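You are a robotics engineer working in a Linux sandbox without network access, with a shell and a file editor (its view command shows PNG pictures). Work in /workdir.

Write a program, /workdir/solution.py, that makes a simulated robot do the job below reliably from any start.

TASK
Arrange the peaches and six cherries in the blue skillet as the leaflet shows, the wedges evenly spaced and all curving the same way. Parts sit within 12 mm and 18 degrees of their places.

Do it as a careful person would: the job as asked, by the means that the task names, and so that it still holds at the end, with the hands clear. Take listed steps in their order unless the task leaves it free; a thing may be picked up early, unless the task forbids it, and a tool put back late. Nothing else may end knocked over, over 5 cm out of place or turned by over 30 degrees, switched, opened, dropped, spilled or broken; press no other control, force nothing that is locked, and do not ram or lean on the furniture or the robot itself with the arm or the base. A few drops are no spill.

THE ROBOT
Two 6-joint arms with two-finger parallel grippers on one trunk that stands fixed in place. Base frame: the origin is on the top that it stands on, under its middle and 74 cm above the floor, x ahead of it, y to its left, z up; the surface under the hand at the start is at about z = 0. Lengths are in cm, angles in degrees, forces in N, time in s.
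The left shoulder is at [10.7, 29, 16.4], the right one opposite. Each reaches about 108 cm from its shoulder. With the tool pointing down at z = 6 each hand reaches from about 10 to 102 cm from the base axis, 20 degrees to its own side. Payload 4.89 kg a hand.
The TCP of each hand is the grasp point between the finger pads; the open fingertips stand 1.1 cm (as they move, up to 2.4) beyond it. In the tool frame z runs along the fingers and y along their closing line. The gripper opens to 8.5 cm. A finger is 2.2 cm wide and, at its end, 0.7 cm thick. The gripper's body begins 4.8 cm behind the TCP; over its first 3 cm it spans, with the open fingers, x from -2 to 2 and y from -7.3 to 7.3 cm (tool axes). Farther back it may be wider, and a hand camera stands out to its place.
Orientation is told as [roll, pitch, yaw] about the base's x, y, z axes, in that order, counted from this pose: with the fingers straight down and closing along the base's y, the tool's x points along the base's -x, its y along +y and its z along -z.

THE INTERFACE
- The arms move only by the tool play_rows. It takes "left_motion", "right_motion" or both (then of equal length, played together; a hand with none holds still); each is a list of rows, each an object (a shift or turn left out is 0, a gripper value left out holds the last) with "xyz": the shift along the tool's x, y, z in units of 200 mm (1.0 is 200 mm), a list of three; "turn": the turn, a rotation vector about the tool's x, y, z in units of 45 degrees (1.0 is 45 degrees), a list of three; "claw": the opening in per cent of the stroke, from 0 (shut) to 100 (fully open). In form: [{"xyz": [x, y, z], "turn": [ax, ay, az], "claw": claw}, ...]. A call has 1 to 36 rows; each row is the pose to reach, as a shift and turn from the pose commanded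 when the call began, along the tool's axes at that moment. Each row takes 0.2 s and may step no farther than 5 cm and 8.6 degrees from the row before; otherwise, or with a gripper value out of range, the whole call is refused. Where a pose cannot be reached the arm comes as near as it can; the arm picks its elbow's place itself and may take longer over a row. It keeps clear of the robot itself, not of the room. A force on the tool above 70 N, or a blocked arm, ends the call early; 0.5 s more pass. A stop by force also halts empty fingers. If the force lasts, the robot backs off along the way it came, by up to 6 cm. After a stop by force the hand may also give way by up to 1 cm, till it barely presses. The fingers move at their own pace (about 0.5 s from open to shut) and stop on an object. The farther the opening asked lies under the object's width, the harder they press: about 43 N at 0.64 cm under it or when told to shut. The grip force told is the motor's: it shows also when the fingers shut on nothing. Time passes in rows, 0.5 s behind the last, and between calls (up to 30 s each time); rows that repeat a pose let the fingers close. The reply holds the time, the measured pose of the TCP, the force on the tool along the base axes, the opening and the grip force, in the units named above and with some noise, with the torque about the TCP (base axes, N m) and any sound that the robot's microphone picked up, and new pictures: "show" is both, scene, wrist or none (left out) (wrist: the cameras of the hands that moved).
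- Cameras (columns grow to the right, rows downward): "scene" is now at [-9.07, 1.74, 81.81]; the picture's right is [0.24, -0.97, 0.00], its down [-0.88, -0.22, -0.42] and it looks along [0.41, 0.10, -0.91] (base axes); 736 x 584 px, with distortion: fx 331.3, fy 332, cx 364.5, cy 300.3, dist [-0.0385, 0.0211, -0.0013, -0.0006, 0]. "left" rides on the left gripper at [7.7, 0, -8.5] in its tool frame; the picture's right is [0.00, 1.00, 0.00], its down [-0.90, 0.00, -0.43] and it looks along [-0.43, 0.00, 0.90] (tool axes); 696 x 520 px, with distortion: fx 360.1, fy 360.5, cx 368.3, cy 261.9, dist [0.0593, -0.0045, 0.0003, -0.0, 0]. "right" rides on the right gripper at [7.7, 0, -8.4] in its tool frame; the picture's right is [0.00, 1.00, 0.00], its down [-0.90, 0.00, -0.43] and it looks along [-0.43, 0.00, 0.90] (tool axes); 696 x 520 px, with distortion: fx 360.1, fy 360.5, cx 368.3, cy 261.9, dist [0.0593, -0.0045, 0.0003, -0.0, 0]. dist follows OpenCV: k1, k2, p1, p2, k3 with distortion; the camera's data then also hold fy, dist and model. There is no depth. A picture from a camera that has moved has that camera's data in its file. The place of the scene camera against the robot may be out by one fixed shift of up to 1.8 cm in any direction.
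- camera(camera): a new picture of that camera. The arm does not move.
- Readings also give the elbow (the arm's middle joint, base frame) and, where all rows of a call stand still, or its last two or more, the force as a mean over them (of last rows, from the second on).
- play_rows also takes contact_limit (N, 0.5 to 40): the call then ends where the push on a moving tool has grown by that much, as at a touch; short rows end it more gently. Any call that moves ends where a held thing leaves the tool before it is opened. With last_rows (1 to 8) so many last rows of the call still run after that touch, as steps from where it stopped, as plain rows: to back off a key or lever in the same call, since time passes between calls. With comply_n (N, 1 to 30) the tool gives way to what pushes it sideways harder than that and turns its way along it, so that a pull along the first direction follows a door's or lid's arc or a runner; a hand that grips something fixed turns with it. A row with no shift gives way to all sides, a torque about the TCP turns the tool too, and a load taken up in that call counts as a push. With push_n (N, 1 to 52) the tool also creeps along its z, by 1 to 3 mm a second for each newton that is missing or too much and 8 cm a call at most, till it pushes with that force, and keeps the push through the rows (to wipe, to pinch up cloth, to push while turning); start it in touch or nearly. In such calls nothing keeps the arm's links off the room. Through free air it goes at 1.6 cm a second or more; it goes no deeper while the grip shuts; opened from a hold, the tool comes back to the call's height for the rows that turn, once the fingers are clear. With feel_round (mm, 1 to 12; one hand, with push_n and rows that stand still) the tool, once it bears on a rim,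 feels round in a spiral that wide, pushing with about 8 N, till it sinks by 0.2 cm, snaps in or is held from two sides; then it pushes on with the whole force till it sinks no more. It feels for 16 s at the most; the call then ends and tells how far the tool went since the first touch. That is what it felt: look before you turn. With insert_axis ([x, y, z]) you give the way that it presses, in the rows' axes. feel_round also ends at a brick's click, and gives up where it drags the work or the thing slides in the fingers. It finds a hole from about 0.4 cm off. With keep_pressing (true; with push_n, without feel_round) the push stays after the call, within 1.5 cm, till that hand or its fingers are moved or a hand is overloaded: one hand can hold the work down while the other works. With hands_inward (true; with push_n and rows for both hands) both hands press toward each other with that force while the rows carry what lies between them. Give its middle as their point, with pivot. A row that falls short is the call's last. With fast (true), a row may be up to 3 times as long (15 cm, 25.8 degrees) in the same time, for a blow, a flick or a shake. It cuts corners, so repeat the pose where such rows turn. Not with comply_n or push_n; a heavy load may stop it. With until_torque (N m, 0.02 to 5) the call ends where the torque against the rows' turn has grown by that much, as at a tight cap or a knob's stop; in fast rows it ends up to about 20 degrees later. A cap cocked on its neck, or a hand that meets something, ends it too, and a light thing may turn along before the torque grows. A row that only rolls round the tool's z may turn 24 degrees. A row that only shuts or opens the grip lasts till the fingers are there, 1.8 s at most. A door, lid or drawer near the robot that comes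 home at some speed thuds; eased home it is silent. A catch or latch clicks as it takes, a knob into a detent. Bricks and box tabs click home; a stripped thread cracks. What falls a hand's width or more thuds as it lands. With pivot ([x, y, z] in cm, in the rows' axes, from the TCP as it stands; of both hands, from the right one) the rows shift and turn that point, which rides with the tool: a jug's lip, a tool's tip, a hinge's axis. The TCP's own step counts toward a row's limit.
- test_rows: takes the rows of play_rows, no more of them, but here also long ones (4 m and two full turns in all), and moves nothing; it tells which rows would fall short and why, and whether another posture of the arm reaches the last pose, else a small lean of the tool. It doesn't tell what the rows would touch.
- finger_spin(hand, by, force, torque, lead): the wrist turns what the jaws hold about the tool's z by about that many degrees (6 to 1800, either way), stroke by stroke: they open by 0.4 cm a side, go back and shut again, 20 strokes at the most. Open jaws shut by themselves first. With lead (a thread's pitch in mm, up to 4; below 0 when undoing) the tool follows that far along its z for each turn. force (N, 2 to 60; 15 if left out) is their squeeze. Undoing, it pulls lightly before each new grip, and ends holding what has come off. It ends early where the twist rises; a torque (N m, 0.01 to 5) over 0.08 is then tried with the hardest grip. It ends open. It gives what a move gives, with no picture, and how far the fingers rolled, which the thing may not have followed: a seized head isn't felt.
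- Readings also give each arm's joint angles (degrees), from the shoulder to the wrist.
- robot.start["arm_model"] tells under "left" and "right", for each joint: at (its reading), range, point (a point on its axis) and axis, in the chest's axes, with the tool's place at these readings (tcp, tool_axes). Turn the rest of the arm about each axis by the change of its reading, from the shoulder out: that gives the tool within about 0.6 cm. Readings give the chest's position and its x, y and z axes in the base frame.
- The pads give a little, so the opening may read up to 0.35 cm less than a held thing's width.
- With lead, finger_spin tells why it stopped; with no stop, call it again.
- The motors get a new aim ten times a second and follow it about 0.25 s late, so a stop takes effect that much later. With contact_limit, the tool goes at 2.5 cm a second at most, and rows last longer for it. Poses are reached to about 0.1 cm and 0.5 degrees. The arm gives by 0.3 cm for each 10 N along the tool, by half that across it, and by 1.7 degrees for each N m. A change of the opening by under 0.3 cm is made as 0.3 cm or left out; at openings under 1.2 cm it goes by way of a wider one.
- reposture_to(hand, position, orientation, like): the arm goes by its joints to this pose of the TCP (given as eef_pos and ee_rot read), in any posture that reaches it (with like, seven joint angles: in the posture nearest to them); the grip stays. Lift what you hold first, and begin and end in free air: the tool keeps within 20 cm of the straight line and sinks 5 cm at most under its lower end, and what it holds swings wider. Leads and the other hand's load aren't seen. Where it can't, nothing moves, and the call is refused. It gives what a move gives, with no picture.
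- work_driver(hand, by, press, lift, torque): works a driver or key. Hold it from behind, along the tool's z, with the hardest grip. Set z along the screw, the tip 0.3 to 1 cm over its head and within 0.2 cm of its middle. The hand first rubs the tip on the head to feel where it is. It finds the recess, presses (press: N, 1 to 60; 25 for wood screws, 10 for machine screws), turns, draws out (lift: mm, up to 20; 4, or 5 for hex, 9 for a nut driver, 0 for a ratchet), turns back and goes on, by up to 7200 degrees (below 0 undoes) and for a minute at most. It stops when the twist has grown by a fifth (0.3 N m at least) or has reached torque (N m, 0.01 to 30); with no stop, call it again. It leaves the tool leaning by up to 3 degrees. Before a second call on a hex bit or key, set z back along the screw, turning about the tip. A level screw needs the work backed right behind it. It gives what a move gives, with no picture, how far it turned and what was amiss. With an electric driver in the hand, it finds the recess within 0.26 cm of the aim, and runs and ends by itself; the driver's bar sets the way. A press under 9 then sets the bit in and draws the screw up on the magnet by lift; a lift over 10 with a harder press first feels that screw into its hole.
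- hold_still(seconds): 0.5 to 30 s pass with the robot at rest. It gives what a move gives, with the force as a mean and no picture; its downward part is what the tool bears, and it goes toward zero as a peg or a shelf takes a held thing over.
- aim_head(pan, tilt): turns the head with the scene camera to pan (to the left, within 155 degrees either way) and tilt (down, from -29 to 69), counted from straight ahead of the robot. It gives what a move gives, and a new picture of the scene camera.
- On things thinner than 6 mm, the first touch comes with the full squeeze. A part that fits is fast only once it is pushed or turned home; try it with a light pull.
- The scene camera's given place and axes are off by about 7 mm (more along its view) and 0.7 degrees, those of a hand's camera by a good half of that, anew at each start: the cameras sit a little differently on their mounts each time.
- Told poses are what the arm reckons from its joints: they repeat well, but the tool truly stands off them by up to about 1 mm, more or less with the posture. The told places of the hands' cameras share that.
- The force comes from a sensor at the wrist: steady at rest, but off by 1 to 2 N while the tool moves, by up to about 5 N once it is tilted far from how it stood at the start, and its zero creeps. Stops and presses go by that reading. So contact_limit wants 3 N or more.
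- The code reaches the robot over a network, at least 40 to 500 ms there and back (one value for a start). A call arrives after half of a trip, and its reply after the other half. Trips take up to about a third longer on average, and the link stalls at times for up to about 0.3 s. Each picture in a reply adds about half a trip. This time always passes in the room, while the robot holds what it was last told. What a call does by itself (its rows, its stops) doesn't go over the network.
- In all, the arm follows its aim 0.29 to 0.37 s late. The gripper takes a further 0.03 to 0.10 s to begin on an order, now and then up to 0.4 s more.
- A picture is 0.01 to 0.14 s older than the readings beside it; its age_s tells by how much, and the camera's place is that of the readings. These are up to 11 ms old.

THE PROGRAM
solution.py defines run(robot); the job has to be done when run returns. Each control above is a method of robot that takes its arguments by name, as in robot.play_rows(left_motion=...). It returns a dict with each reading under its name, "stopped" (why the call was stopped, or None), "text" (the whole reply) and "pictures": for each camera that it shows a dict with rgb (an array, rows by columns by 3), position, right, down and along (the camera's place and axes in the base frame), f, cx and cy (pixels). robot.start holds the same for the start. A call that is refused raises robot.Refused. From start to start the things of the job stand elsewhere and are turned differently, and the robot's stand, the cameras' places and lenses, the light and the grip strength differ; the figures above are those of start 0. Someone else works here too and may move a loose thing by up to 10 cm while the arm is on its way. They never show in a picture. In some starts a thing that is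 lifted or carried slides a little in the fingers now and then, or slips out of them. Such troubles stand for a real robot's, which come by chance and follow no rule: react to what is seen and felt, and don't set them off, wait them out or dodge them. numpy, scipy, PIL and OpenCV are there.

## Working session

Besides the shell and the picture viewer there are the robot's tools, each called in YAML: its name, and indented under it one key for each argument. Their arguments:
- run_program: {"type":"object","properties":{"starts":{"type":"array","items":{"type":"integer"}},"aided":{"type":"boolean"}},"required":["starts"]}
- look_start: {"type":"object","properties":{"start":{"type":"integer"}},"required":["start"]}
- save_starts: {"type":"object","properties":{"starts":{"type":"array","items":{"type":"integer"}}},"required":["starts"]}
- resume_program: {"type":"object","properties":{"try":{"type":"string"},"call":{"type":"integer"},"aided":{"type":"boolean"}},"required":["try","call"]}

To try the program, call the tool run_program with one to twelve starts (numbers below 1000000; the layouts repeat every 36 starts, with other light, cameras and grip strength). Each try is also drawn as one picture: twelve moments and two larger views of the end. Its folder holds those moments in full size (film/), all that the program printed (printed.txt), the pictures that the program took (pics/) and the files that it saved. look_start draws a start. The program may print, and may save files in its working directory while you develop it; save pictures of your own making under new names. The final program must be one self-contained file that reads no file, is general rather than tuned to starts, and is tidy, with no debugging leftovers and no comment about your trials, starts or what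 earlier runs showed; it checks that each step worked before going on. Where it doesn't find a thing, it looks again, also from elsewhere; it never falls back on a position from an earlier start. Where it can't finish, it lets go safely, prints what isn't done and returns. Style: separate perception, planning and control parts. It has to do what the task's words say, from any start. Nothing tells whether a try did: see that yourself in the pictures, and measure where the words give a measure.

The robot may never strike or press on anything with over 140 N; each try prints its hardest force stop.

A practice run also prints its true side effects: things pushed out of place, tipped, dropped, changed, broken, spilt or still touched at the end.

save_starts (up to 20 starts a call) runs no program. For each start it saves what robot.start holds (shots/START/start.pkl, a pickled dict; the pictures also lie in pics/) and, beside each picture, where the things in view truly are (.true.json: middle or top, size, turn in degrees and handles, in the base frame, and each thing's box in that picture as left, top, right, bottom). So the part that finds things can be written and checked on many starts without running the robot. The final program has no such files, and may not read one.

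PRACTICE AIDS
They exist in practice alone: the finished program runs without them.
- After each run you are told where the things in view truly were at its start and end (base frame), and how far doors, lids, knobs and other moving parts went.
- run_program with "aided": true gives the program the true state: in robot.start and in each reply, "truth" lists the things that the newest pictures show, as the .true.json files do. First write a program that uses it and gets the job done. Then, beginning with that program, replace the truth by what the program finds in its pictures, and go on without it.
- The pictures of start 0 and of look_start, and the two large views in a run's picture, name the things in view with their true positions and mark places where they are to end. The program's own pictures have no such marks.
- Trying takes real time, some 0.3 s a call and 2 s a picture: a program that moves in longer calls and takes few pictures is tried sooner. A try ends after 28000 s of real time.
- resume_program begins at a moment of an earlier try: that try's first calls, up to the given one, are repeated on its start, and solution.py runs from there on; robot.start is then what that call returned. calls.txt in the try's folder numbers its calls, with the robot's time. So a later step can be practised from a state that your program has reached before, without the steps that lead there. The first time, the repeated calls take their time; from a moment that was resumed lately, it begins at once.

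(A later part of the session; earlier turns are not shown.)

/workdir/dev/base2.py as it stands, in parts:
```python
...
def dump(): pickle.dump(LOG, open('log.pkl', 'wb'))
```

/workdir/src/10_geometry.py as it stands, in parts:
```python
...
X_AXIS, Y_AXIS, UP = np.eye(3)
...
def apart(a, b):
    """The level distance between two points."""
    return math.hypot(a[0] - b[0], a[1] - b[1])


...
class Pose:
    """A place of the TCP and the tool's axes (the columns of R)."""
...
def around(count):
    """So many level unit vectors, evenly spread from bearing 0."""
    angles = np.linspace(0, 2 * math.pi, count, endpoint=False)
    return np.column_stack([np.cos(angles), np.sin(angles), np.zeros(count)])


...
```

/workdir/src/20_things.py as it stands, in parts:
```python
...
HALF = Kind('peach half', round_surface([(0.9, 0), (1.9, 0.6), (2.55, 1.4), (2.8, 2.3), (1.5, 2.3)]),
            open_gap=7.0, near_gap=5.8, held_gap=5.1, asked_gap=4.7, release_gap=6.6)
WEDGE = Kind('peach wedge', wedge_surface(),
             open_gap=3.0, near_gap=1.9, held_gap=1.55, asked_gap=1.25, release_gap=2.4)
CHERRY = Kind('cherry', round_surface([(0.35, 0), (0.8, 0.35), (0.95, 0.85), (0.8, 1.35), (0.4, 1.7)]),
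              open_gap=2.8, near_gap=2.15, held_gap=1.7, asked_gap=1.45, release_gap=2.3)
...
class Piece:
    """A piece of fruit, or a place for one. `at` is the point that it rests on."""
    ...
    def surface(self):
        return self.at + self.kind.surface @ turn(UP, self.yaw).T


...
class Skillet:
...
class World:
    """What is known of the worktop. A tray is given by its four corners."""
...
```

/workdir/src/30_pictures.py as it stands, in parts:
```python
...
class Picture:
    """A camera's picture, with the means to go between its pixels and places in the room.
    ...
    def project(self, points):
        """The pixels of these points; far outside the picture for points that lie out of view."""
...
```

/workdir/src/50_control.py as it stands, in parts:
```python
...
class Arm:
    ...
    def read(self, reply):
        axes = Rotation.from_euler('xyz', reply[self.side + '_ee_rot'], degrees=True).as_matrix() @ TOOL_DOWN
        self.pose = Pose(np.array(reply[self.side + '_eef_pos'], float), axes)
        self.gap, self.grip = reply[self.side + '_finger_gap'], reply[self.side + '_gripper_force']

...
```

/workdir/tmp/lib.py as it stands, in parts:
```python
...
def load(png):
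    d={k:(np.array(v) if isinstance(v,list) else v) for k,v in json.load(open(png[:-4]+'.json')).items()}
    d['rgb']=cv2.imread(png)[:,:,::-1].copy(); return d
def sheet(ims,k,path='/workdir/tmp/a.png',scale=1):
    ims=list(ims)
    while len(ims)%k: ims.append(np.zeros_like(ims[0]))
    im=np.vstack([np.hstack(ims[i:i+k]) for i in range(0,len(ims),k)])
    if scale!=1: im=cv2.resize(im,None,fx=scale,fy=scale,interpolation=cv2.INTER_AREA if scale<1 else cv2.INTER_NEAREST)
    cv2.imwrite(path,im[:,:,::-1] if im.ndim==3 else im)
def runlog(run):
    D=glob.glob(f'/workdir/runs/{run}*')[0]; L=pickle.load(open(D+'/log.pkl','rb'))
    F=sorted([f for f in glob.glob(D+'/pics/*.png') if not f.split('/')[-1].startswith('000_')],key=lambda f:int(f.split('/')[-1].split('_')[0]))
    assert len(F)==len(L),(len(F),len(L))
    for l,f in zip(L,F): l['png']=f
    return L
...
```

View /workdir/tmp/a.png

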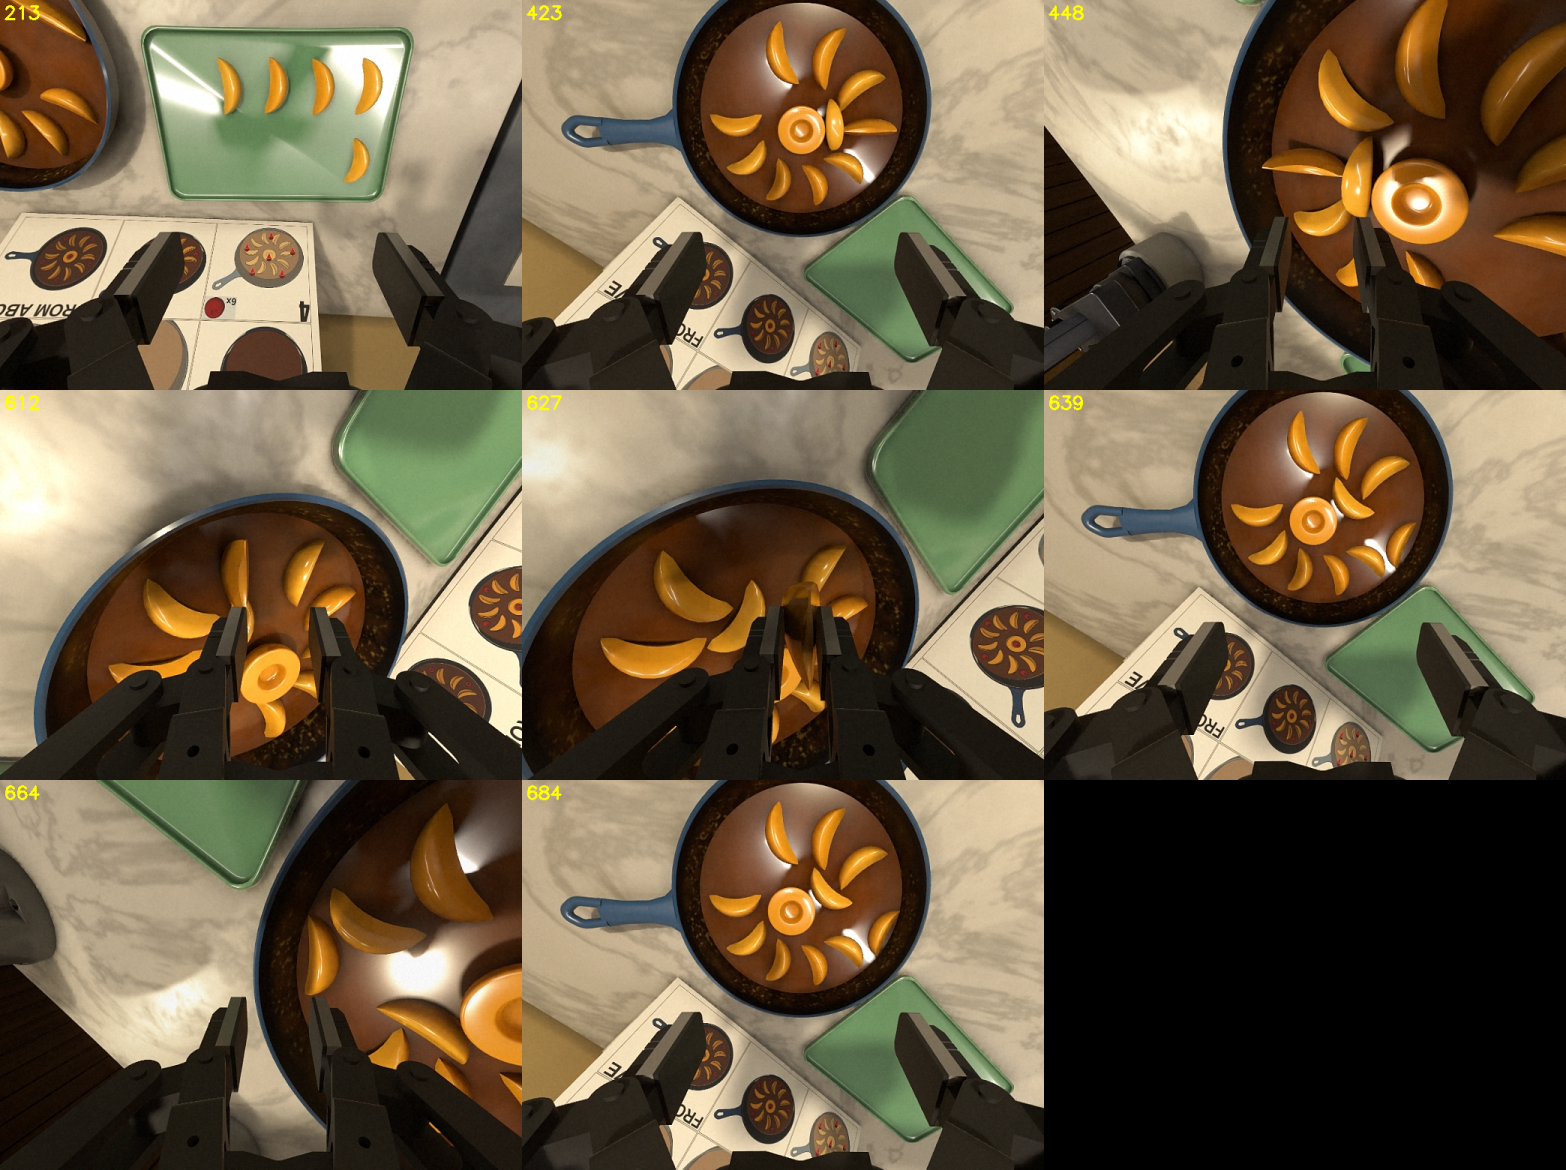

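```bash
cd /workdir && cat dev/e7.py; for r in 007_start0 009_start13 010_start13 010_start15 015_start13; do echo == $r; cut -c1-200 runs/$r/printed.txt | head -24; done
```

```text
def wedges(robot, cases):
    L = Arm(robot,'left')
    T = robot.start['truth']
    L.move(L.p+[0,0,8],free=True); L.move([36,28,20],free=True)
    W = [t for t in T if t['name']=='peach wedge']
    for t, (phi,h,extra,mode) in zip(W, cases):
        c = np.array(t['centre']); y = t['yaw']
        rpy=(phi,0,y); R=rot_of(rpy); ey=np.array([-math.sin(math.radians(y)),math.cos(math.radians(y)),0])
        def tcp(g):
            mid = np.array([c[0],c[1],0])+ey*0.4
            mid[2] = 0.5+h+(g/2+0.7)*abs(math.sin(math.radians(phi)))
            return mid - R[:,2]*tip(g)
        L.move(tcp(3.2)+[0,0,3],rpy,gap=3.2,free=True)
        L.move(tcp(3.2),rpy,step=1)
        p=tcp(1.6)
        L.play([(tcp(3.2),R,2.2),(tcp(2.2),R,2.2),(p,R,2.2),(p,R,2.2)])
        out=[]; g=1.72
        def note(r): out.append('%.2f:%.1f%s'%(g,L.grip,'!' if r['stopped'] else ''))
        while g>1.2:
            note(L.play([(p,R,g+0.36),(p,R,g)]))
            if L.grip>0.7: break
            g-=0.05
        g-=extra
        if mode=='cycle':
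            e=R[:,0]*0.02
            for k in range(4):
                r=L.play([(p+e,R,g+0.36),(p,R,g),(p-e,R,g)]*12); note(r)
                if r['stopped']: break
        else:
            if extra: note(L.play([(p,R,g+0.36),(p,R,g)]))
            note(L.move(p+[0,0,4],rpy,step=1))
            for k in range(2):
                note(L.move(p+[4,-10,8],(phi,0,y-60))); note(L.move(p+[0,0,8],rpy))
            note(L.move(p+[0,0,1.5],rpy,step=2)); print(near(L.shot('x'),c))
            note(L.move(p+[0,0,0.15],rpy,step=0.5))
        L.play([(p+[0,0,0.15],R,2.2),(tcp(2.8),R,2.8),(tcp(2.8)+[0,0,1],R),(tcp(2.8)+[0,0,4],R)])
        print('RES',phi,h,extra,mode,' '.join(out))
    L.move([36,28,20]); r=L.shot('end')
    print('END',[near(r,np.array(t['centre']))[-1] for t in W])
def run(robot):
    x = robot.start['left_eef_pos'][0]
    if abs(x-55.7)<0.1: wedges(robot,[(-25,0.15,0,'cycle'),(-25,0.15,0.12,'cycle')]*5)
    elif abs(x-53.47)<0.1: wedges(robot,[(-25,0.15,0.12,'cycle'),(-25,0.15,0,'cycle')]*5)
    else: wedges(robot,[(-25,0.15,0,'carry'),(-25,0.15,0.06,'carry')]*5)
== 007_start0
RES -25 0.05 1.7 closed (1.72, 0.1, 0.6, np.float64(0.01)) lifted (1.72, 0.1)
RES -25 0.05 1.6 closed (1.65, 0.2, 0.8, np.float64(0.05)) lifted (1.65, 0.1)
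l None err [-0.03 -0.04  0.05] gap 1.49 grip 0.2 F [0.6, -0.1, 0.4] stopped in row 7 (left hand): the held thing left the tool; the commanded pose is now the 
RES -25 0.05 1.5 closed (1.49, 0.2, 0.4, np.float64(0.05)) lifted (1.49, 0.1)
RES -25 0.05 1.4 closed (1.58, 6.9, 1.6, np.float64(0.02)) lifted (1.58, 6.7)
RES -25 0.05 1.3 closed (1.52, 8.4, 4.6, np.float64(0.08)) lifted (1.52, 8.3)
RES -25 0.05 1.2 closed (1.45, 10.7, 3.8, np.float64(0.06)) lifted (1.45, 11.4)
RES -25 0.05 1.1 closed (1.32, 10.7, 5.0, np.float64(0.03)) lifted (1.32, 10.9)
RES -30 0.05 1.5 closed (1.55, 2.6, 3.8, np.float64(0.04)) lifted (1.52, 2.3)
RES -30 0.05 1.35 closed (1.49, 7.2, 3.1, np.float64(0.07)) lifted (1.49, 7.4)
RES -30 0.05 1.2 closed (1.45, 10.8, 3.3, np.float64(0.11)) lifted (1.45, 10.1)
END [35.4, 42.4, 1.1] -12.0 ['peach wedge', [35.4, 42.3, 1.1], [6.2, 2.6, 2.1], -13.0, 25]
END [34.2, 37.0, 1.1] -8.0 ['peach wedge', [34.3, 36.8, 1.1], [6.2, 2.6, 2.1], -9.0, 25]
END [33.1, 31.6, 1.1] -18.0 ['peach wedge', [33.1, 31.7, 1.1], [6.2, 2.6, 2.1], -18.0, 19]
END [31.9, 26.2, 1.1] -9.0 ['peach wedge', [32.0, 26.2, 1.1], [6.2, 2.6, 2.1], -10.0, 25]
END [30.7, 20.9, 1.1] -11.0 ['peach wedge', [30.7, 20.8, 1.1], [6.2, 2.6, 2.1], -12.0, 24]
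END [44.4, 40.4, 1.1] -18.0 ['peach wedge', [44.4, 40.4, 1.1], [6.2, 2.6, 2.1], -18.0, 22]
END [43.2, 35.0, 1.1] -7.0 ['peach wedge', [43.2, 34.8, 1.1], [6.2, 2.6, 2.1], -8.0, 21]
END [42.1, 29.6, 1.1] -15.0 ['peach wedge', [42.0, 29.4, 1.1], [6.2, 2.6, 2.1], -15.0, 25]
END [40.9, 24.3, 1.1] -15.0 ['peach wedge', [40.8, 24.2, 1.1], [6.2, 2.6, 2.1], -15.0, 25]
END [39.7, 18.9, 1.1] -7.0 ['peach wedge', [39.7, 18.7, 1.1], [6.2, 2.6, 2.1], -7.0, 24]
== 009_start13
RES -25 0.1 1.70:0.1/0 1.64:0.0/1 1.58:1.1/0 1.52:2.6/0 1.46:1.9/1 1.40:3.9/0 1.40:3.0/1 1.40:4.8/1 1.40:4.3/1 1.40:3.0/1 1.40:4.6/1 1.40:4.6/1 1.40:3.6/1 1.40:4.5/1 1.40:4.3/1 1.40:3.2/1 1.40:4.7/1
l None err [-0.04 -0.05  0.03] gap 1.48 grip 0.0 F [-0.9, -0.6, 1.4] stopped in row 2 (left hand): the held thing left the tool; the commanded pose is now the 
RES -25 0.1 1.70:0.7/2 1.64:1.5/2 1.58:2.0/2 1.52:2.7/2 1.46:3.6/2 1.46:3.4/2 1.46:5.0/2 1.46:3.6/2 1.46:3.3/2 1.46:3.5/2 1.46:2.8/2 1.46:0.0/1! 1.46:0.1/2 1.46:0.1/1 1.46:0.0/1 1.46:0.0/1
RES -25 0.1 1.70:0.6/1 1.64:0.2/1 1.58:1.8/1 1.52:1.8/1 1.46:3.6/1 1.46:3.6/1 1.46:2.9/1 1.46:4.0/1 1.46:3.6/1 1.46:3.7/2 1.46:2.8/1 1.46:4.4/1 1.46:3.0/1 1.46:2.5/1 1.46:4.4/1 1.46:2.9/1
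l None err [-0.01  0.05 -0.04] gap 1.4 grip 1.1 F [-0.6, -0.4, 0.6] stopped in row 2 (left hand): the held thing left the tool; the commanded pose is now the 
RES -25 0.35 1.70:0.1/2 1.64:0.2/2 1.58:0.0/2 1.52:0.0/2 1.46:0.1/2 1.40:1.7/2 1.34:3.6/2 1.34:2.6/2 1.34:2.2/2 1.34:2.4/2 1.34:2.3/2 1.34:1.1/1! 1.34:0.6/1 1.34:2.1/1 1.34:0.3/1 1.34:1.7/0 1.34:0.7/1
RES -25 0.35 1.70:0.1/1 1.64:0.0/0 1.58:0.1/1 1.52:0.2/1 1.46:1.6/1 1.40:1.1/1 1.34:3.6/2 1.34:1.8/1 1.34:3.2/1 1.34:2.7/1 1.34:2.1/1 1.34:3.6/1 1.34:2.5/1 1.34:2.4/1 1.34:2.9/1 1.34:1.9/1 1.34:2.6/1 
l None err [ 0.09 -0.01  0.08] gap 1.44 grip 1.0 F [-0.4, -0.6, 2.9] stopped in row 2 (left hand): the held thing left the tool; the commanded pose is now the 
RES -25 0.35 1.70:0.0/2 1.64:0.1/1 1.58:0.0/1 1.52:0.0/1 1.46:0.7/1 1.40:1.0/3! 1.34:2.1/2 1.28:3.9/1 1.28:3.6/2 1.28:3.2/1 1.28:3.7/1 1.28:4.1/2 1.28:3.9/1 1.28:2.4/1 1.28:3.1/2 1.28:2.6/1 1.28:4.6/1
l None err [-0.01 -0.05 -0.  ] gap 1.36 grip 1.5 F [-0.5, -2.3, 3.1] stopped in row 2 (left hand): the held thing left the tool; the commanded pose is now the 
RES -33 0.1 1.70:0.0/1 1.64:0.0/1 1.58:0.7/2 1.52:1.2/2 1.46:1.5/2 1.40:2.6/4 1.34:3.8/5 1.34:2.8/3 1.34:2.6/4 1.34:3.3/3 1.34:4.0/2 1.34:2.7/4 1.34:2.6/4 1.34:1.5/3! 1.34:0.6/2 1.34:1.3/2 1.34:0.8/2 
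l None err [ 0.   -0.01  0.04] gap 1.4 grip 0.8 F [-0.4, -0.9, 1.9] stopped in row 2 (left hand): the held thing left the tool; the commanded pose is now the 
RES -33 0.1 1.70:0.1/1 1.64:0.7/2 1.58:0.7/2 1.52:1.2/2 1.46:1.7/3 1.40:1.9/3 1.34:4.5/3 1.34:0.8/2! 1.34:0.5/2 1.34:1.1/3 1.34:1.0/2 1.34:1.4/2 1.34:0.3/2 1.34:1.3/2 1.34:1.0/1 1.34:1.1/2 1.34:0.8/3 
RES -33 0.3 1.70:0.0/1 1.64:0.1/1 1.58:0.0/1 1.52:0.1/1 1.46:0.1/1 1.40:1.4/2 1.34:1.0/4 1.28:2.5/5 1.22:1.6/4
RES -33 0.3 1.70:0.2/1 1.64:0.0/1 1.58:0.1/1 1.52:0.1/1 1.46:0.1/2 1.40:1.1/2 1.34:1.0/3 1.28:1.1/3 1.22:2.1/4
END [25, 20, 25, 23, 25, 25, 23, 23, 25, 25]
== 010_start13
RES -25 0.15 0.12 cycle 1.72:0.1 1.67:0.0 1.62:0.9 1.50:2.8 1.50:3.3 1.50:2.1 1.50:2.9
RES -25 0.15 0 cycle 1.72:0.1 1.67:0.1 1.62:0.1 1.57:1.2 1.57:0.3 1.57:0.4 1.57:1.7 1.57:1.7
l None err [-0.03  0.05 -0.  ] gap 1.44 grip 0.3 F [0.0, -0.2, 1.5] stopped in row 36 (left hand): the held thing left the tool; the commanded pose is now the
RES -25 0.15 0.12 cycle 1.72:0.1 1.67:0.1 1.62:0.2 1.57:1.1 1.45:2.5 1.45:0.3!
RES -25 0.15 0 cycle 1.72:0.1 1.67:0.0 1.62:0.1 1.57:1.3 1.57:2.1 1.57:0.4 1.57:0.3 1.57:0.4
RES -25 0.15 0.12 cycle 1.72:0.0 1.67:0.0 1.62:0.4 1.57:0.9 1.45:3.5 1.45:3.0 1.45:3.0 1.45:2.8
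RES -25 0.15 0 cycle 1.72:0.0 1.67:0.1 1.62:0.0 1.57:1.1 1.57:0.9 1.57:1.7 1.57:0.3 1.57:0.1
RES -25 0.15 0.12 cycle 1.72:0.1 1.67:0.1 1.62:0.6 1.57:2.3 1.45:4.0 1.45:3.0 1.45:3.0 1.45:3.2
RES -25 0.15 0 cycle 1.72:0.0 1.67:0.8 1.67:0.0 1.67:0.2 1.67:0.0 1.67:0.0
RES -25 0.15 0.12 cycle 1.72:0.2 1.67:0.1 1.62:0.0 1.57:1.3 1.45:0.1 1.45:0.4 1.45:0.1 1.45:0.1
RES -25 0.15 0 cycle 1.72:0.1 1.67:0.1 1.62:1.0 1.62:1.2 1.62:1.1 1.62:0.5 1.62:1.5
END [25, 25, 23, 25, 25, 25, 25, 25, 23, 25]
== 010_start15
['peach wedge', [35.1, 52.8, 1.1], [6.2, 2.6, 2.1], -2.0, 25]
RES -25 0.15 0 carry 1.72:0.2 1.67:0.0 1.62:0.0 1.57:0.6 1.52:1.6 1.52:0.1 1.52:0.0 1.52:0.0 1.52:0.1 1.52:0.1 1.52:0.1 1.52:0.4
l None err [ 0.05  0.01 -0.04] gap 1.44 grip 0.9 F [-0.1, 0.1, 0.0] stopped in row 2 (left hand): the held thing left the tool; the commanded pose is now the 
['peach wedge', [34.9, 47.3, 1.1], [6.2, 2.6, 2.1], 2.0, 23]
RES -25 0.15 0.06 carry 1.72:0.0 1.67:0.5 1.62:0.2 1.57:0.2 1.52:1.5 1.46:0.9! 1.46:0.0 1.46:0.1 1.46:0.1 1.46:0.1 1.46:0.1 1.46:0.1 1.46:0.1
['peach wedge', [34.7, 41.9, 1.1], [6.2, 2.6, 2.1], -8.0, 25]
RES -25 0.15 0 carry 1.72:0.0 1.67:0.0 1.62:0.1 1.57:1.0 1.57:0.0 1.57:0.0 1.57:0.1 1.57:0.1 1.57:0.0 1.57:0.0 1.57:0.0
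['peach wedge', [34.2, 31.2, 1.1], [6.2, 2.6, 2.1], 3.0, 25]
RES -25 0.15 0.06 carry 1.72:0.0 1.67:0.1 1.62:0.2 1.57:0.8 1.51:1.9 1.51:1.8 1.51:0.0 1.51:0.1 1.51:0.0 1.51:0.1 1.51:0.0 1.51:0.0
['peach wedge', [34.2, 30.8, 1.1], [6.2, 2.6, 2.1], 0.0, 25]
RES -25 0.15 0 carry 1.72:0.4 1.67:0.1 1.62:0.5 1.57:1.2 1.57:0.1 1.57:0.0 1.57:0.0 1.57:0.0 1.57:0.0 1.57:0.1 1.57:0.4
['peach wedge', [44.4, 52.5, 2.6], [6.2, 2.6, 2.1], -8.0, 24]
RES -25 0.15 0.06 carry 1.72:0.0 1.67:0.0 1.62:0.0 1.57:0.4 1.52:1.9 1.46:2.3 1.46:2.8 1.46:3.0 1.46:2.5 1.46:2.6 1.46:2.5 1.46:2.9 1.46:2.5
['peach wedge', [44.1, 46.9, 1.1], [6.2, 2.6, 2.1], 3.0, 25]
RES -25 0.15 0 carry 1.72:0.1 1.67:0.3 1.62:0.1 1.57:0.3 1.52:1.1 1.52:0.1 1.52:0.1 1.52:0.1 1.52:0.0 1.52:0.1 1.52:0.2 1.52:0.6
['peach wedge', [43.9, 41.6, 2.7], [6.2, 2.6, 2.1], -5.0, 24]
RES -25 0.15 0.06 carry 1.72:0.1 1.67:0.3 1.62:0.0 1.57:1.2 1.51:2.4 1.51:2.2 1.51:2.7 1.51:2.8 1.51:3.0 1.51:2.1 1.51:2.4 1.51:2.5
['peach wedge', [43.7, 36.0, 1.1], [6.2, 2.6, 2.1], -5.0, 25]
RES -25 0.15 0 carry 1.72:0.1 1.67:0.1 1.62:0.0 1.57:0.8 1.57:0.0 1.57:0.1 1.57:0.1 1.57:0.0 1.57:0.0 1.57:0.0 1.57:0.1
['peach wedge', [43.5, 30.5, 2.6], [6.2, 2.6, 2.1], 3.0, 24]
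RES -25 0.15 0.06 carry 1.72:0.1 1.67:0.0 1.62:0.0 1.57:0.5 1.52:2.4 1.46:2.8 1.46:2.4 1.46:2.8 1.46:2.8 1.46:2.9 1.46:3.0 1.46:2.3 1.46:3.1
END [25, 23, 25, 25, 25, 25, 25, 25, 25, 25]
== 015_start13
RES shut 21.5 n 69 dent 0 not lifted 1
```

```bash
cd /workdir && for r in 005_start0 006_start0 016_start0 018_start15 019_start0; do echo == $r; cut -c1-170 runs/$r/printed.txt | head -14; done; tail -28 runs/006_start0/solution.py | cut -c1-200
```

```text
== 005_start0
left None to [55.7  45.7  33.87] (0, 0, 0) -> [55.66 45.66 33.92] [0.1, -0.1, -0.1] gap 8.51 grip 0.1 F [0.0, 0.1, 0.0] q [-19.8, -1.7, 0.0, 92.9, 91.3, 90.1, -19.9] None
left None to [36 31 20] (0, 0, 0) -> [36.01 30.97 19.98] [0.1, -0.2, -0.1] gap 8.51 grip 0.0 F [0.3, 0.2, 0.4] q [-4.6, -26.4, 0.0, 131.6, 105.4, 90.1, -4.7] None t 4.2
right None to [56.09 -1.76 32.53] (0, 0, 0) -> [56.05 -1.78 32.56] [0.0, 0.0, 0.0] gap 8.51 grip 0.1 F [0.2, -0.3, -0.3] q [26.8, 18.6, 0.0, 71.2, 89.9, 90.0, 26.7] None 
right None to [ 35 -23  32] (0, 0, 0) -> [ 34.95 -23.    32.01] [0.0, -0.1, 0.0] gap 8.51 grip 0.2 F [0.4, 0.2, 0.2] q [10.5, -24.0, 0.0, 112.6, 88.6, 90.0, 10.5] None t 
left None to [37.5 30.5  4. ] (0, 0, 0) -> [37.5  30.47  4.05] [0.1, 0.0, -0.2] gap 3.04 grip 0.2 F [0.8, -0.1, 0.3] q [-3.4, -5.3, 0.0, 146.3, 141.0, 90.1, -3.5] None t 
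left None to [37.5 33.3  4. ] (0, 0, 90) -> [37.5  33.29  4.03] [-0.2, 0.0, 90.0] gap 0.0 grip 31.4 F [0.0, -0.8, 0.3] q [-8.8, -6.8, 0.0, 147.6, 141.0, 89.9, 81.2] None 
left None to [38.1 30.6  4. ] (0, 0, 0) -> [38.08 30.59  4.  ] [0.2, 0.3, -0.2] gap 0.0 grip 31.3 F [0.4, 0.2, 0.2] q [-3.4, -4.2, 0.0, 145.4, 140.9, 90.2, -3.7] None t 1
left None to [38.1 30.6  2.4] (0, 0, 0) -> [38.14 30.58  2.9 ] [0.2, 0.3, -0.1] gap 0.0 grip 31.0 F [1.0, -0.2, 1.0] q [-3.5, -2.1, 0.0, 146.1, 143.8, 90.2, -3.6] stopped
time: 20.7
left_eef_pos: [38.14, 30.58, 2.9]
left_ee_rot: [0.2, 0.3, -0.1]
left_wrist_force: [1.0, -0.2, 1.0]
left_wrist_torque: [0.06, 0.15, -0.02]
left_finger_gap: 0.0
== 006_start0
wedge [34.2 37.   1.1] -8.0 phi 0 h 0.02
l down err [-0.03  0.02  0.02] gap 3.63 grip 0.2 F [0.3, 0.2, 1.6] 
l g2.47 err [-0.01  0.01 -0.  ] gap 2.44 grip 0.2 F [0.7, -0.4, 0.9] 
l g2.39 err [-0.01  0.01  0.01] gap 2.38 grip 0.5 F [0.2, -0.6, 0.8] 
l g2.31 err [-0.    0.01  0.02] gap 2.41 grip 1.1 F [0.3, -0.3, 0.9] 
l g2.23 err [0.02 0.   0.13] gap 2.28 grip 1.8 F [0.3, -0.3, 3.8] 
l g2.15 err [0.02 0.01 0.11] gap 2.28 grip 3.3 F [-0.4, 0.5, 3.7] 
['peach wedge', [34.3, 37.1, 1.1], [6.2, 2.6, 2.1], -8.0, 27]
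l lift err [ 0.02  0.   -1.46] gap 2.11 grip 0.1 F [0.6, -0.1, -0.2] stopped in row 3 (left hand): the held thing left the tool; the commanded pose is now the 
l back err [-0.03  0.03 -0.02] gap 2.11 grip 0.2 F [0.6, -0.2, 0.1] 
['peach wedge', [34.3, 37.0, 1.1], [6.2, 2.6, 2.1], -8.0, 25]
l down err [0.01 0.   0.11] gap 2.24 grip 2.3 F [-0.2, -0.9, 5.7] 
['peach wedge', [34.3, 37.1, 1.1], [6.2, 2.6, 2.1], -8.0, 25]
wedge [33.1 31.6  1.1] -18.0 phi -8 h 0.05
== 016_start0
W 10 A 0.2 1.25 1.45/8.4/0.9 up 1.45/8.5 z4.1 dy3 t22 end 25 | 1.25 1.45/10.1/0.5 up 1.45/9.8 z4.1 dy3 t23 end 25 | 1.25 1.45/7.1/3.1 up 1.45/7.8 z4.0 dy3 t23 end 25
W 10 B 0.3 1.24 1.45/11.4/0.4 up 1.45/11.2 z4.2 dy-0 t23 end 25 | 1.24 1.39/7.4/3.7 up 1.39/8.5 z4.0 dy-0 t23 end 25 | 1.24 1.45/6.5/1.5 up 1.49/6.3 z4.1 dy-0 t23 end 25
W 10 B 0.7 1.20 1.45/7.5/0.6 up 1.45/7.2 z4.1 dy0 t23 end 25 | 1.20 1.39/10.0/0.7 up 1.39/9.5 z4.1 dy1 t22 end 24 | 1.20 1.39/8.6/0.8 up 1.39/8.8 z4.1 dy0 t22 end 24
W 20 A 0.2 1.23 1.32/3.7/5.2 up 1.19/0.1 z1.1 dy7 t25 end 25 | 1.23 1.35/4.3/4.6 up 1.19/0.1 z1.1 dy8 t25 end 25 | 1.23 1.45/6.0/2.9 up 1.19/0.1 z1.1 dy8 t25 end 25
W 20 B 0.3 1.21 1.39/9.1/4.1 up 1.12/0.1 z1.1 dy1 t24 end 24 | 1.21 1.39/5.3/1.2 up 1.19/0.0 z1.1 dy-1 t24 end 24 | 1.21 1.35/4.4/2.5 up 1.19/0.1 z1.1 dy1 t24 end 24
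W 20 B 0.7 1.13 1.19/2.7/5.6 up 1.12/0.0 z1.1 dy0 t25 end 25 | 1.13 1.19/2.3/5.1 up 1.12/0.0 z1.1 dy2 t25 end 25 | 1.13 1.16/2.1/4.4 up 1.12/0.1 z1.1 dy1 t25 end 25
W 30 A 0.2 1.21 1.39/6.7/1.6 up 1.39/6.1 z4.1 dy9 t23 end 25 | 1.21 1.39/7.6/3.2 up 1.39/7.8 z4.0 dy9 t23 end 25 | 1.21 1.39/5.5/3.0 up 1.39/6.0 z4.1 dy8 t23 end 25
W 30 B 0.3 1.18 1.32/5.2/1.0 up 1.32/4.7 z4.1 dy1 t21 end 24 | 1.18 1.35/5.9/0.3 up 1.35/6.3 z4.1 dy1 t21 end 24 | 1.18 1.32/8.1/2.9 up 1.06/0.1 z1.1 dy31 t24 end 24
W 30 B 0.7 1.06 1.29/7.1/2.9 up 1.29/6.9 z4.1 dy1 t19 end 25 | 1.06 1.12/3.4/5.4 up 0.99/0.0 z1.1 dy2 t25 end 25 | 1.06 1.29/8.0/4.7 up 0.99/0.0 z1.1 dy5 t25 end 25
h half 5.35 5.41/0.1 up 5.41/0.0 z1.7 t0 end [5.6, 5.6, 2.3] 0 | 5.30 5.31/1.0 up 5.35/1.1 z4.7 t0 end [5.6, 5.6, 2.3] 0 | 5.20 5.15/3.0 up 5.12/3.0 z4.6 t0 end [5.6, 5.6
cherry 1.65 1.68/0.1 up 1.68/0.1 z1.3 t0 end [1.9, 1.9, 1.7] 0 | 1.65 1.68/0.0 up 1.68/0.0 z1.3 t0 end [1.9, 1.9, 1.7] 0
cherry 1.60 1.55/0.1 up 1.55/0.1 z1.3 t0 end [1.9, 1.9, 1.7] 0 | 1.55 1.55/0.1 up 1.55/0.1 z1.3 t0 end [1.9, 1.9, 1.7] 0
Traceback (most recent call last):
== 018_start15
W 0.1 -0.8 0 6.10:6.16/0.1/0 5.98:6.05/1.5/1 5.86:5.92/3.2/2  up 5.89/2.7 z4.1 t25 shake 5.89/2.8 z4.1 t25 end 25
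W 0.0 -0.8 0 5.98:6.00/0.0/-0 5.86:5.89/1.5/0 5.74:5.73/4.9/1  up 5.73/5.0 z4.1 t25 shake 5.73/5.1 z4.1 t25 end 25
W 0.3 -0.8 0 5.86:5.84/0.9/1 5.74:5.79/0.5/1 5.62:5.73/2.7/2  up 5.60/0.1 z1.1 t25 shake 5.60/0.1 z1.1 t25 end 25
W 0.6 -0.6 0 5.50:5.57/0.0/-0 5.38:5.44/0.5/2 5.26:5.36/3.2/3  up 5.25/0.1 z1.1 t25 shake 5.25/0.1 z1.1 t25 end 25
W 0.9 -0.4 0 4.78:4.72/1.5/3 4.66:4.67/1.6/3 4.54:4.64/1.4/3  up 4.56/0.1 z1.1 t25 shake 4.56/0.1 z1.1 t25 end 25
W 0.1 -0.8 -20 5.50:5.57/0.8/1 5.38:5.44/1.3/2 5.26:5.36/2.5/3  up 5.25/0.1 z1.1 t25 shake 5.25/0.1 z1.1 t25 end 25
W 0.1 -0.3 20 5.74:5.76/1.0/1 5.62:5.68/1.1/2 5.50:5.52/2.5/3  up 5.41/0.1 z1.1 t25 shake 5.41/0.1 z1.1 t25 end 25
W 0.1 -0.2 0 6.10:6.16/0.0/-0 5.98:5.95/2.7/0  up 5.95/3.2 z4.1 t25 shake 5.95/2.9 z4.1 t25 end 25
Traceback (most recent call last):
  File "solution.py", line 104, in run
== 019_start0
W0 fl 0.57/1 h 0.09 5.69:5.78/0.4! 5.70:5.78/0.7 5.94:5.97/0.1 5.71:5.78/0.8 up0.0/z1.1/t25 5.65:5.64/1.1 5.99:6.04/0.1 5.63:5.64/0.6 6.01:6.04/0.0 up0.1/z1.1/t25 5.74:5.
W1 fl 0.57/4 h -0.03 5.83:5.87/4.0 5.65:5.51/33.6 5.81:5.84/0.3 5.81:5.84/0.7 up0.0/z1.1/t25 5.96:6.01/0.1 5.97:6.01/0.1 5.92:5.91/0.1 5.95:6.01/0.1 up0.2/z1.1/t25 5.66:5
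W2 fl 0.58/1 h 0.07 5.91:6.01/3.0 5.88:5.97/3.3 5.73:5.68/5.0! 5.65:5.64/0.1 up0.0/z1.1/t25 5.71:5.71/0.0 5.65:5.64/0.0 6.00:6.04/0.1 5.69:5.68/0.0 up0.1/z1.1/t25 5.97:6.
W3 fl 0.57/1 h 0.05 5.90:6.01/2.2 5.87:6.01/3.9 5.91:5.87/5.3 5.63:5.78/2.0 up0.1/z1.1/t25 5.68:5.48/0.3 5.82:5.87/0.0 5.86:5.91/0.1 5.68:5.71/0.0 up0.1/z1.1/t25 5.68:5.7
W4 fl 0.60/1 h 0.06 5.67:5.12/16.2 5.83:5.84/1.0 5.82:5.91/0.3 5.62:5.71/3.9 up3.7/z3.1/t25 5.67:5.78/2.8 5.64:5.64/0.0! 6.02:6.04/0.0 5.65:5.71/0.0 up0.1/z1.1/t25 5.86:5
W5 fl 0.62/2 h 0.06 5.95:6.01/1.7 5.71:5.87/4.5 5.68:5.78/3.9 5.86:5.91/0.3 up0.1/z1.1/t25 5.88:5.97/3.2 5.77:5.71/2.8! 5.92:5.97/0.1 5.89:5.97/0.1 up0.1/z1.1/t25 5.84:5.
W6 fl 0.60/1 h 0.08 5.65:5.78/6.5 up0.2/z1.1/t25 5.65:5.84/5.5 up0.1/z1.1/t25 5.65:5.78/4.3 up0.0/z1.1/t25
W7 fl 0.59/4 h 0.08 5.60:5.81/7.0 up0.0/z1.1/t25 5.60:5.78/5.5 up0.0/z1.1/t25 5.60:5.78/5.7 up0.0/z1.1/t25
W8 fl 0.60/2 h 0.16 5.55:5.54/3.7! up0.1/z1.1/t25 5.55:5.71/4.5 up0.1/z1.1/t25 5.55:5.68/6.0 up0.0/z1.1/t25
W9 fl 0.61/2 h 0.25 5.50:5.61/6.2 up0.2/z1.1/t25 5.50:5.68/5.3 up0.0/z1.1/t25 5.50:5.61/5.5 up0.0/z1.1/t25
    T = robot.start['truth']
    L.move(L.p+[0,0,8],free=True); L.move([36,31,20],free=True)
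    W = [t for t in T if t['name']=='peach wedge']
    for t, (phi,h) in zip(W[1:5]+W[7:9], ((0,0.02),(-8,0.05),(-15,0.05),(-22,0.05),(-30,0.05),(10,0.05))):
        c = np.array(t['centre']); y = t['yaw']
        print('wedge', c, y, 'phi', phi, 'h', h)
        rpy=(phi,0,y); R=rot_of(rpy); ey=np.array([-math.sin(math.radians(y)),math.cos(math.radians(y)),0])
        def tcp(g):
            mid = np.array([c[0],c[1],0])+ey*0.25
            mid[2] = 0.5+h+(g/2+0.7)*abs(math.sin(math.radians(phi)))
            return mid - R[:,2]*tip(g)
        L.move(tcp(3.6)+[0,0,4],rpy,gap=3.6,free=True)
        L.move(tcp(3.6)+[0,0,1],rpy,free=True)
        L.move(tcp(3.6),rpy,step=1,tag='down')
        L.shot('pre')
        L.move(tcp(2.9),rpy,gap=2.9)
        for g in np.arange(2.55,1.0,-0.08):
            L.play([(tcp(g),R,g+0.4)]*2+[(tcp(g),R,g)]*2,tag='g%.2f'%g if g<2.5 else None)
            if L.grip>2.0: break
        print(near(L.shot('grip'),c))
        L.move(tcp(g)+[0,0,4],rpy,step=1,tag='lift')
        L.move(tcp(g)+[8,0,8],rpy); L.move(tcp(g)+[0,0,4],rpy,tag='back')
        print(near(L.shot('lift'),c))
        L.move(tcp(g)+[0,0,0.1],rpy,step=1,tag='down')
        L.move(tcp(3.2)+[0,0,0.1],rpy,gap=3.2)
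        L.move(tcp(3.2)+[0,0,4],rpy,free=True)
        print(near(L.shot('after'),c))
    dump()
```

```bash
cd /workdir && cat >> tmp/lib.py <<'E'
KINDS = {'peach wedge': WEDGE, 'peach half': HALF, 'candied cherry': CHERRY, 'cherry': CHERRY}
def cases(run):
    L=runlog(run); last=L[-1]['arms']
    for l in L:
        side=l['cam'][0]
        if side=='scene' or not l['world'] or l['arms'][side]['misfit'] is None: continue
        a=l['arms'][side]; w=l['world']
        world=World(Skillet(w['centre'],w['handle']),w['trays'],[Piece(KINDS[n],at,yaw) for n,at,yaw,*_ in w['pieces']])
        pic=Picture(load(l['png']),a['misfit'],a['white']); pic.hand=(Pose(a['p'],a['R']),a['gap']); T=[]
        for t in l['truth'] or []:
            if t['name'] in KINDS:
                k=KINDS[t['name']]; c=np.array(t['centre'],float); rest={WEDGE:0.6,HALF:1.2,CHERRY:0.8}[k]
                p=Piece(k,c-UP*rest,t['yaw']); p.t=t; T.append(p)
        yield l,pic,world,T
def sil(pic,piece):
    m=np.zeros(pic.rgb.shape[:2],np.uint8); px=pic.project(piece.surface())
    for a,b in zip(px,px[1:]): cv2.fillConvexPoly(m,cv2.convexHull(np.int32(np.vstack([a,b])*16)),1,cv2.LINE_8,4)
    return m
E
cat > tmp/c1.py <<'E'
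exec(open('/workdir/tmp/lib.py').read())
ims=[]
for run,ns in (('032_start13',(448,423)),('032_start15',(131,440)),('032_start26',(103,470))):
    C=list(cases(run))
    for n in ns:
        l,pic,world,T=min(C,key=lambda c:abs(c[0]['n']-n)); im=cv2.resize(pic.rgb,None,fx=2,fy=2,interpolation=cv2.INTER_CUBIC)
        for p in T:
            m=cv2.resize(sil(pic,p)*255,None,fx=2,fy=2)>127
            cv2.drawContours(im,cv2.findContours(np.uint8(m),cv2.RETR_EXTERNAL,cv2.CHAIN_APPROX_NONE)[0],-1,(0,255,255),1)
        ims.append(im[0:700,300:1100])
sheet(ims,3,scale=0.8)
E
python3 tmp/c1.py
```

```text
(no output)
```

View /workdir/tmp/a.png

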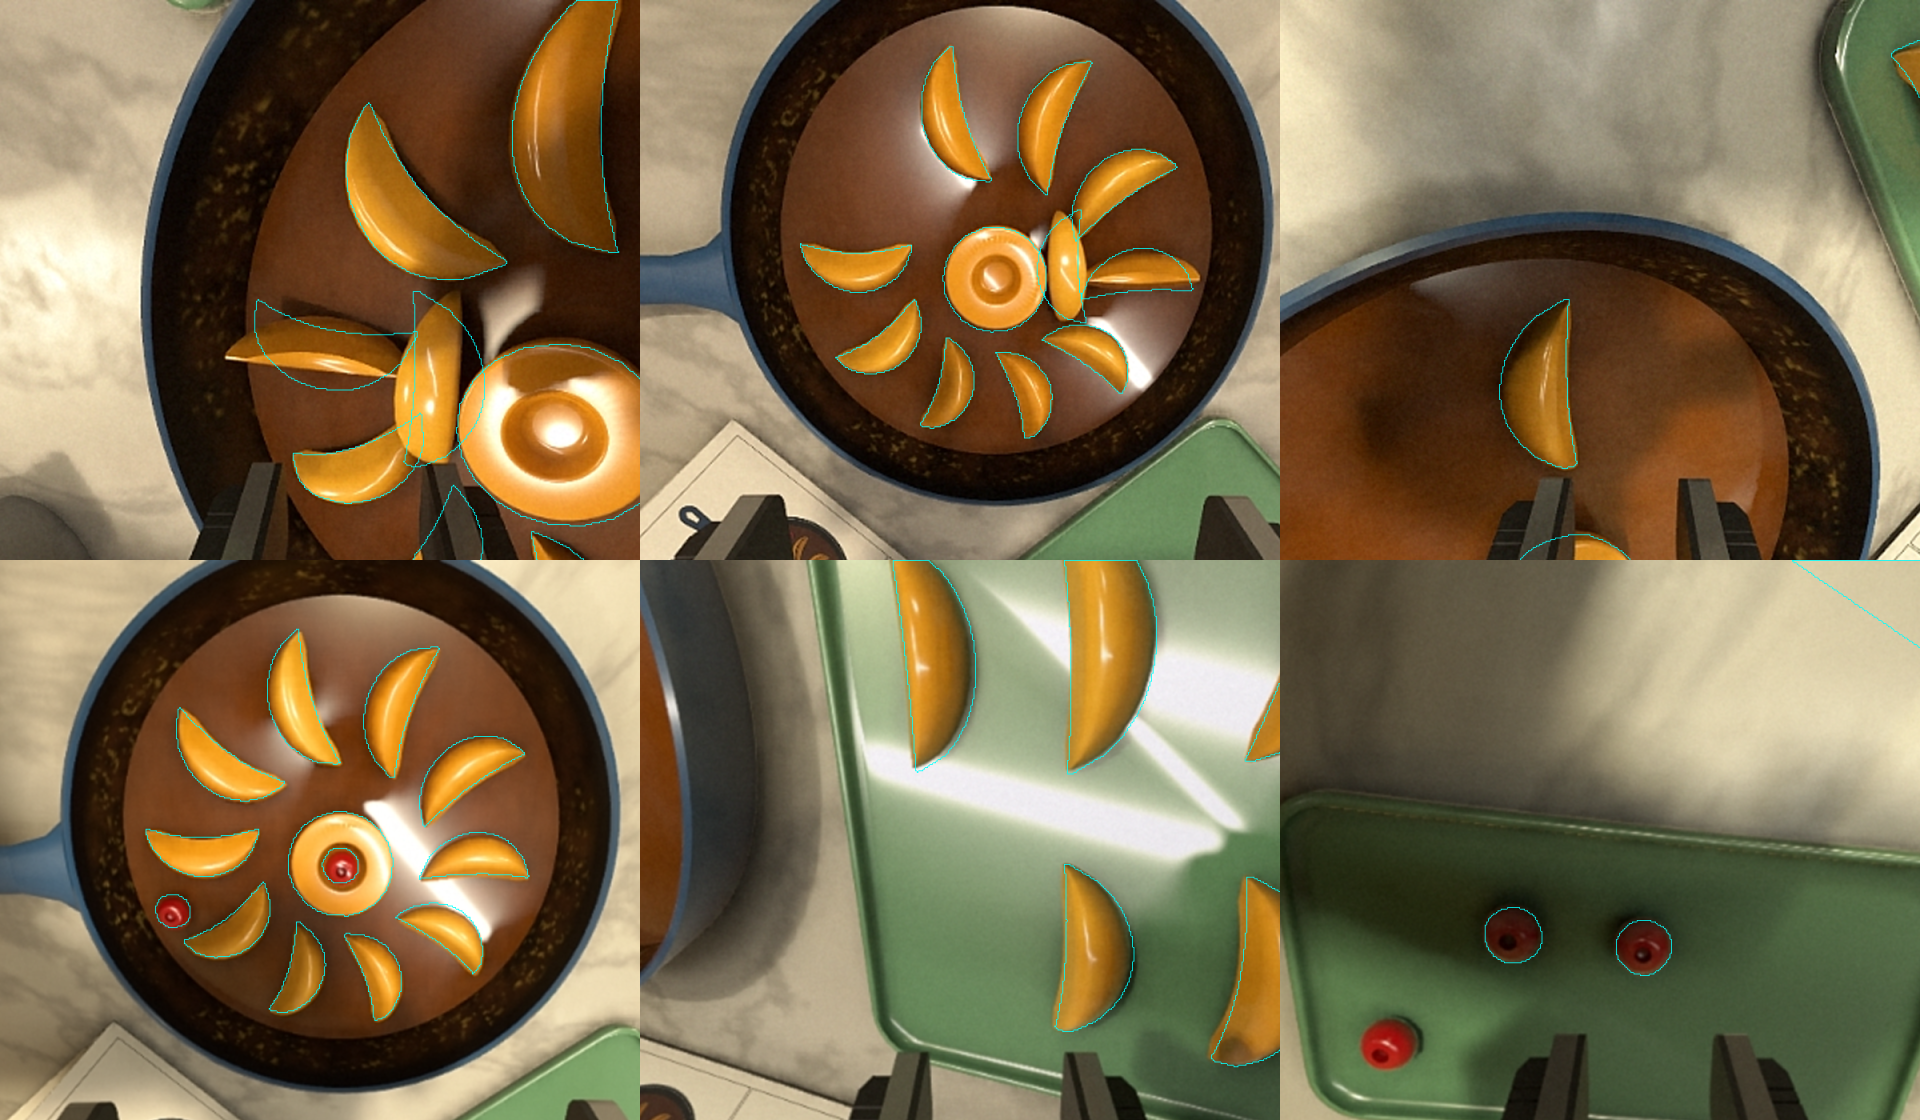

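```bash
cd /workdir && cat > tmp/c2.py <<'E'
exec(open('/workdir/tmp/lib.py').read())
rng=np.random.default_rng(0); S={}
def add(k,v): S.setdefault(k,[]).append(v[rng.permutation(len(v))[:600]])
for run in ('032_start13','032_start15','032_start26','031_start0'):
    for l,pic,world,T in cases(run):
        if any(p.kind is WEDGE and abs(p.t['tilt']-25)>5 for p in T) and l['n'] in (423,448,607,612,635): print(l['n'],[(p.t['centre'],p.t['tilt'],p.t['size'],p.t['foot_top_z']) for p in T if p.kind is WEDGE and abs(p.t['tilt']-25)>5])
        col=pic.colour; H,W=col.shape[:2]; top=np.zeros((H,W),bool); top[:280]=True
        allm=np.zeros((H,W),np.uint8)
        vis=[p for p in T if (pic.project(p.surface())>-500).all()]
        for p in vis+[p for p in world.pieces if (pic.project(p.surface())>-500).all()]: allm|=sil(pic,p)
        if l['arms'][l['cam'][0]]['load']: top[190:,280:450]=False
        pan=np.zeros((H,W),np.uint8); px=pic.project(world.skillet.centre+UP*0.9+around(40)*11.0)
        for p in vis:
            inpan=apart(p.at,world.skillet.centre)<12; 
            if p.kind is WEDGE and abs(p.t['tilt']-25)>3: continue
            d=pic.position-p.at
            if np.hypot(*d[:2])>0.9*d[2]: continue
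            m=(cv2.erode(sil(pic,p),np.ones((7,7)))>0)&top
            if p.kind is HALF:
                for q in vis:
                    if q.kind is CHERRY: m&=cv2.dilate(sil(pic,q),np.ones((7,7)))==0
            add((run[-2:],p.kind.name),col[m])
        if (px>-500).all() and apart(pic.position,world.skillet.centre)<10:
            cv2.fillPoly(pan,[np.int32(px)],1); add((run[-2:],'caramel'),col[(pan>0)&top&(cv2.dilate(allm,np.ones((11,11)))==0)])
S={k:np.vstack(v) for k,v in S.items()}
pickle.dump(S,open('/workdir/tmp/S.pkl','wb'))
cols={'peach wedge':(255,200,0),'peach half':(0,255,0),'cherry':(255,0,0),'caramel':(0,120,255)}
ims=[]
for mode in (0,1):
  for run in ('13','15','26','t0'):
    im=np.zeros((450,450,3),np.float32)
    for k,c in cols.items():
        if (run,k) not in S: continue
        v=S[run,k]; v=v[:, :] ; lin=np.maximum(v,0)**2.2
        if mode==0: x=(lin[:,1]-lin[:,2])/np.maximum(lin[:,0]-lin[:,2],1e-3); y=np.maximum(lin[:,0]-lin[:,2],0)**(1/2.2); X=(x+0.2)/1.2; Y=y/1.6
        else: X=((v[:,1]-v[:,2])/np.maximum(v[:,0]-v[:,2],1e-3)+0.2)/1.2; Y=(v[:,0]-v[:,2])/1.6
        h,_,_=np.histogram2d(1-Y,X,bins=150,range=[[0,1],[0,1]]); h=cv2.resize(np.log1p(h)/np.log1p(h.max()),(450,450),interpolation=cv2.INTER_NEAREST)
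        im+=h[...,None]*np.array(c)
    for t in np.arange(0,1.01,0.2): im[:,min(449,int((t+0.2)/1.2*450))]+=50; im[min(449,int((1-t/1.6)*450))]+=50
    ims.append(np.uint8(np.clip(im,0,255)))
sheet(ims,4)
E
python3 tmp/c2.py
```

```text
423 [([32.0, -0.5, 2.2], 93, [6.2, 2.6, 2.1], [0.8, 3.6]), ([29.0, 2.5, 2.1], 90, [6.2, 2.6, 2.1], [0.0, 4.3])]
448 [([32.0, -0.5, 2.2], 93, [6.2, 2.6, 2.1], [0.8, 3.6]), ([29.0, 2.5, 2.1], 90, [6.2, 2.6, 2.1], [0.0, 4.3])]
607 [([28.5, 2.6, 2.2], 90, [6.2, 2.6, 2.1], [0.4, 4.0])]
612 [([28.5, 2.6, 2.2], 90, [6.2, 2.6, 2.1], [0.4, 4.0])]
```

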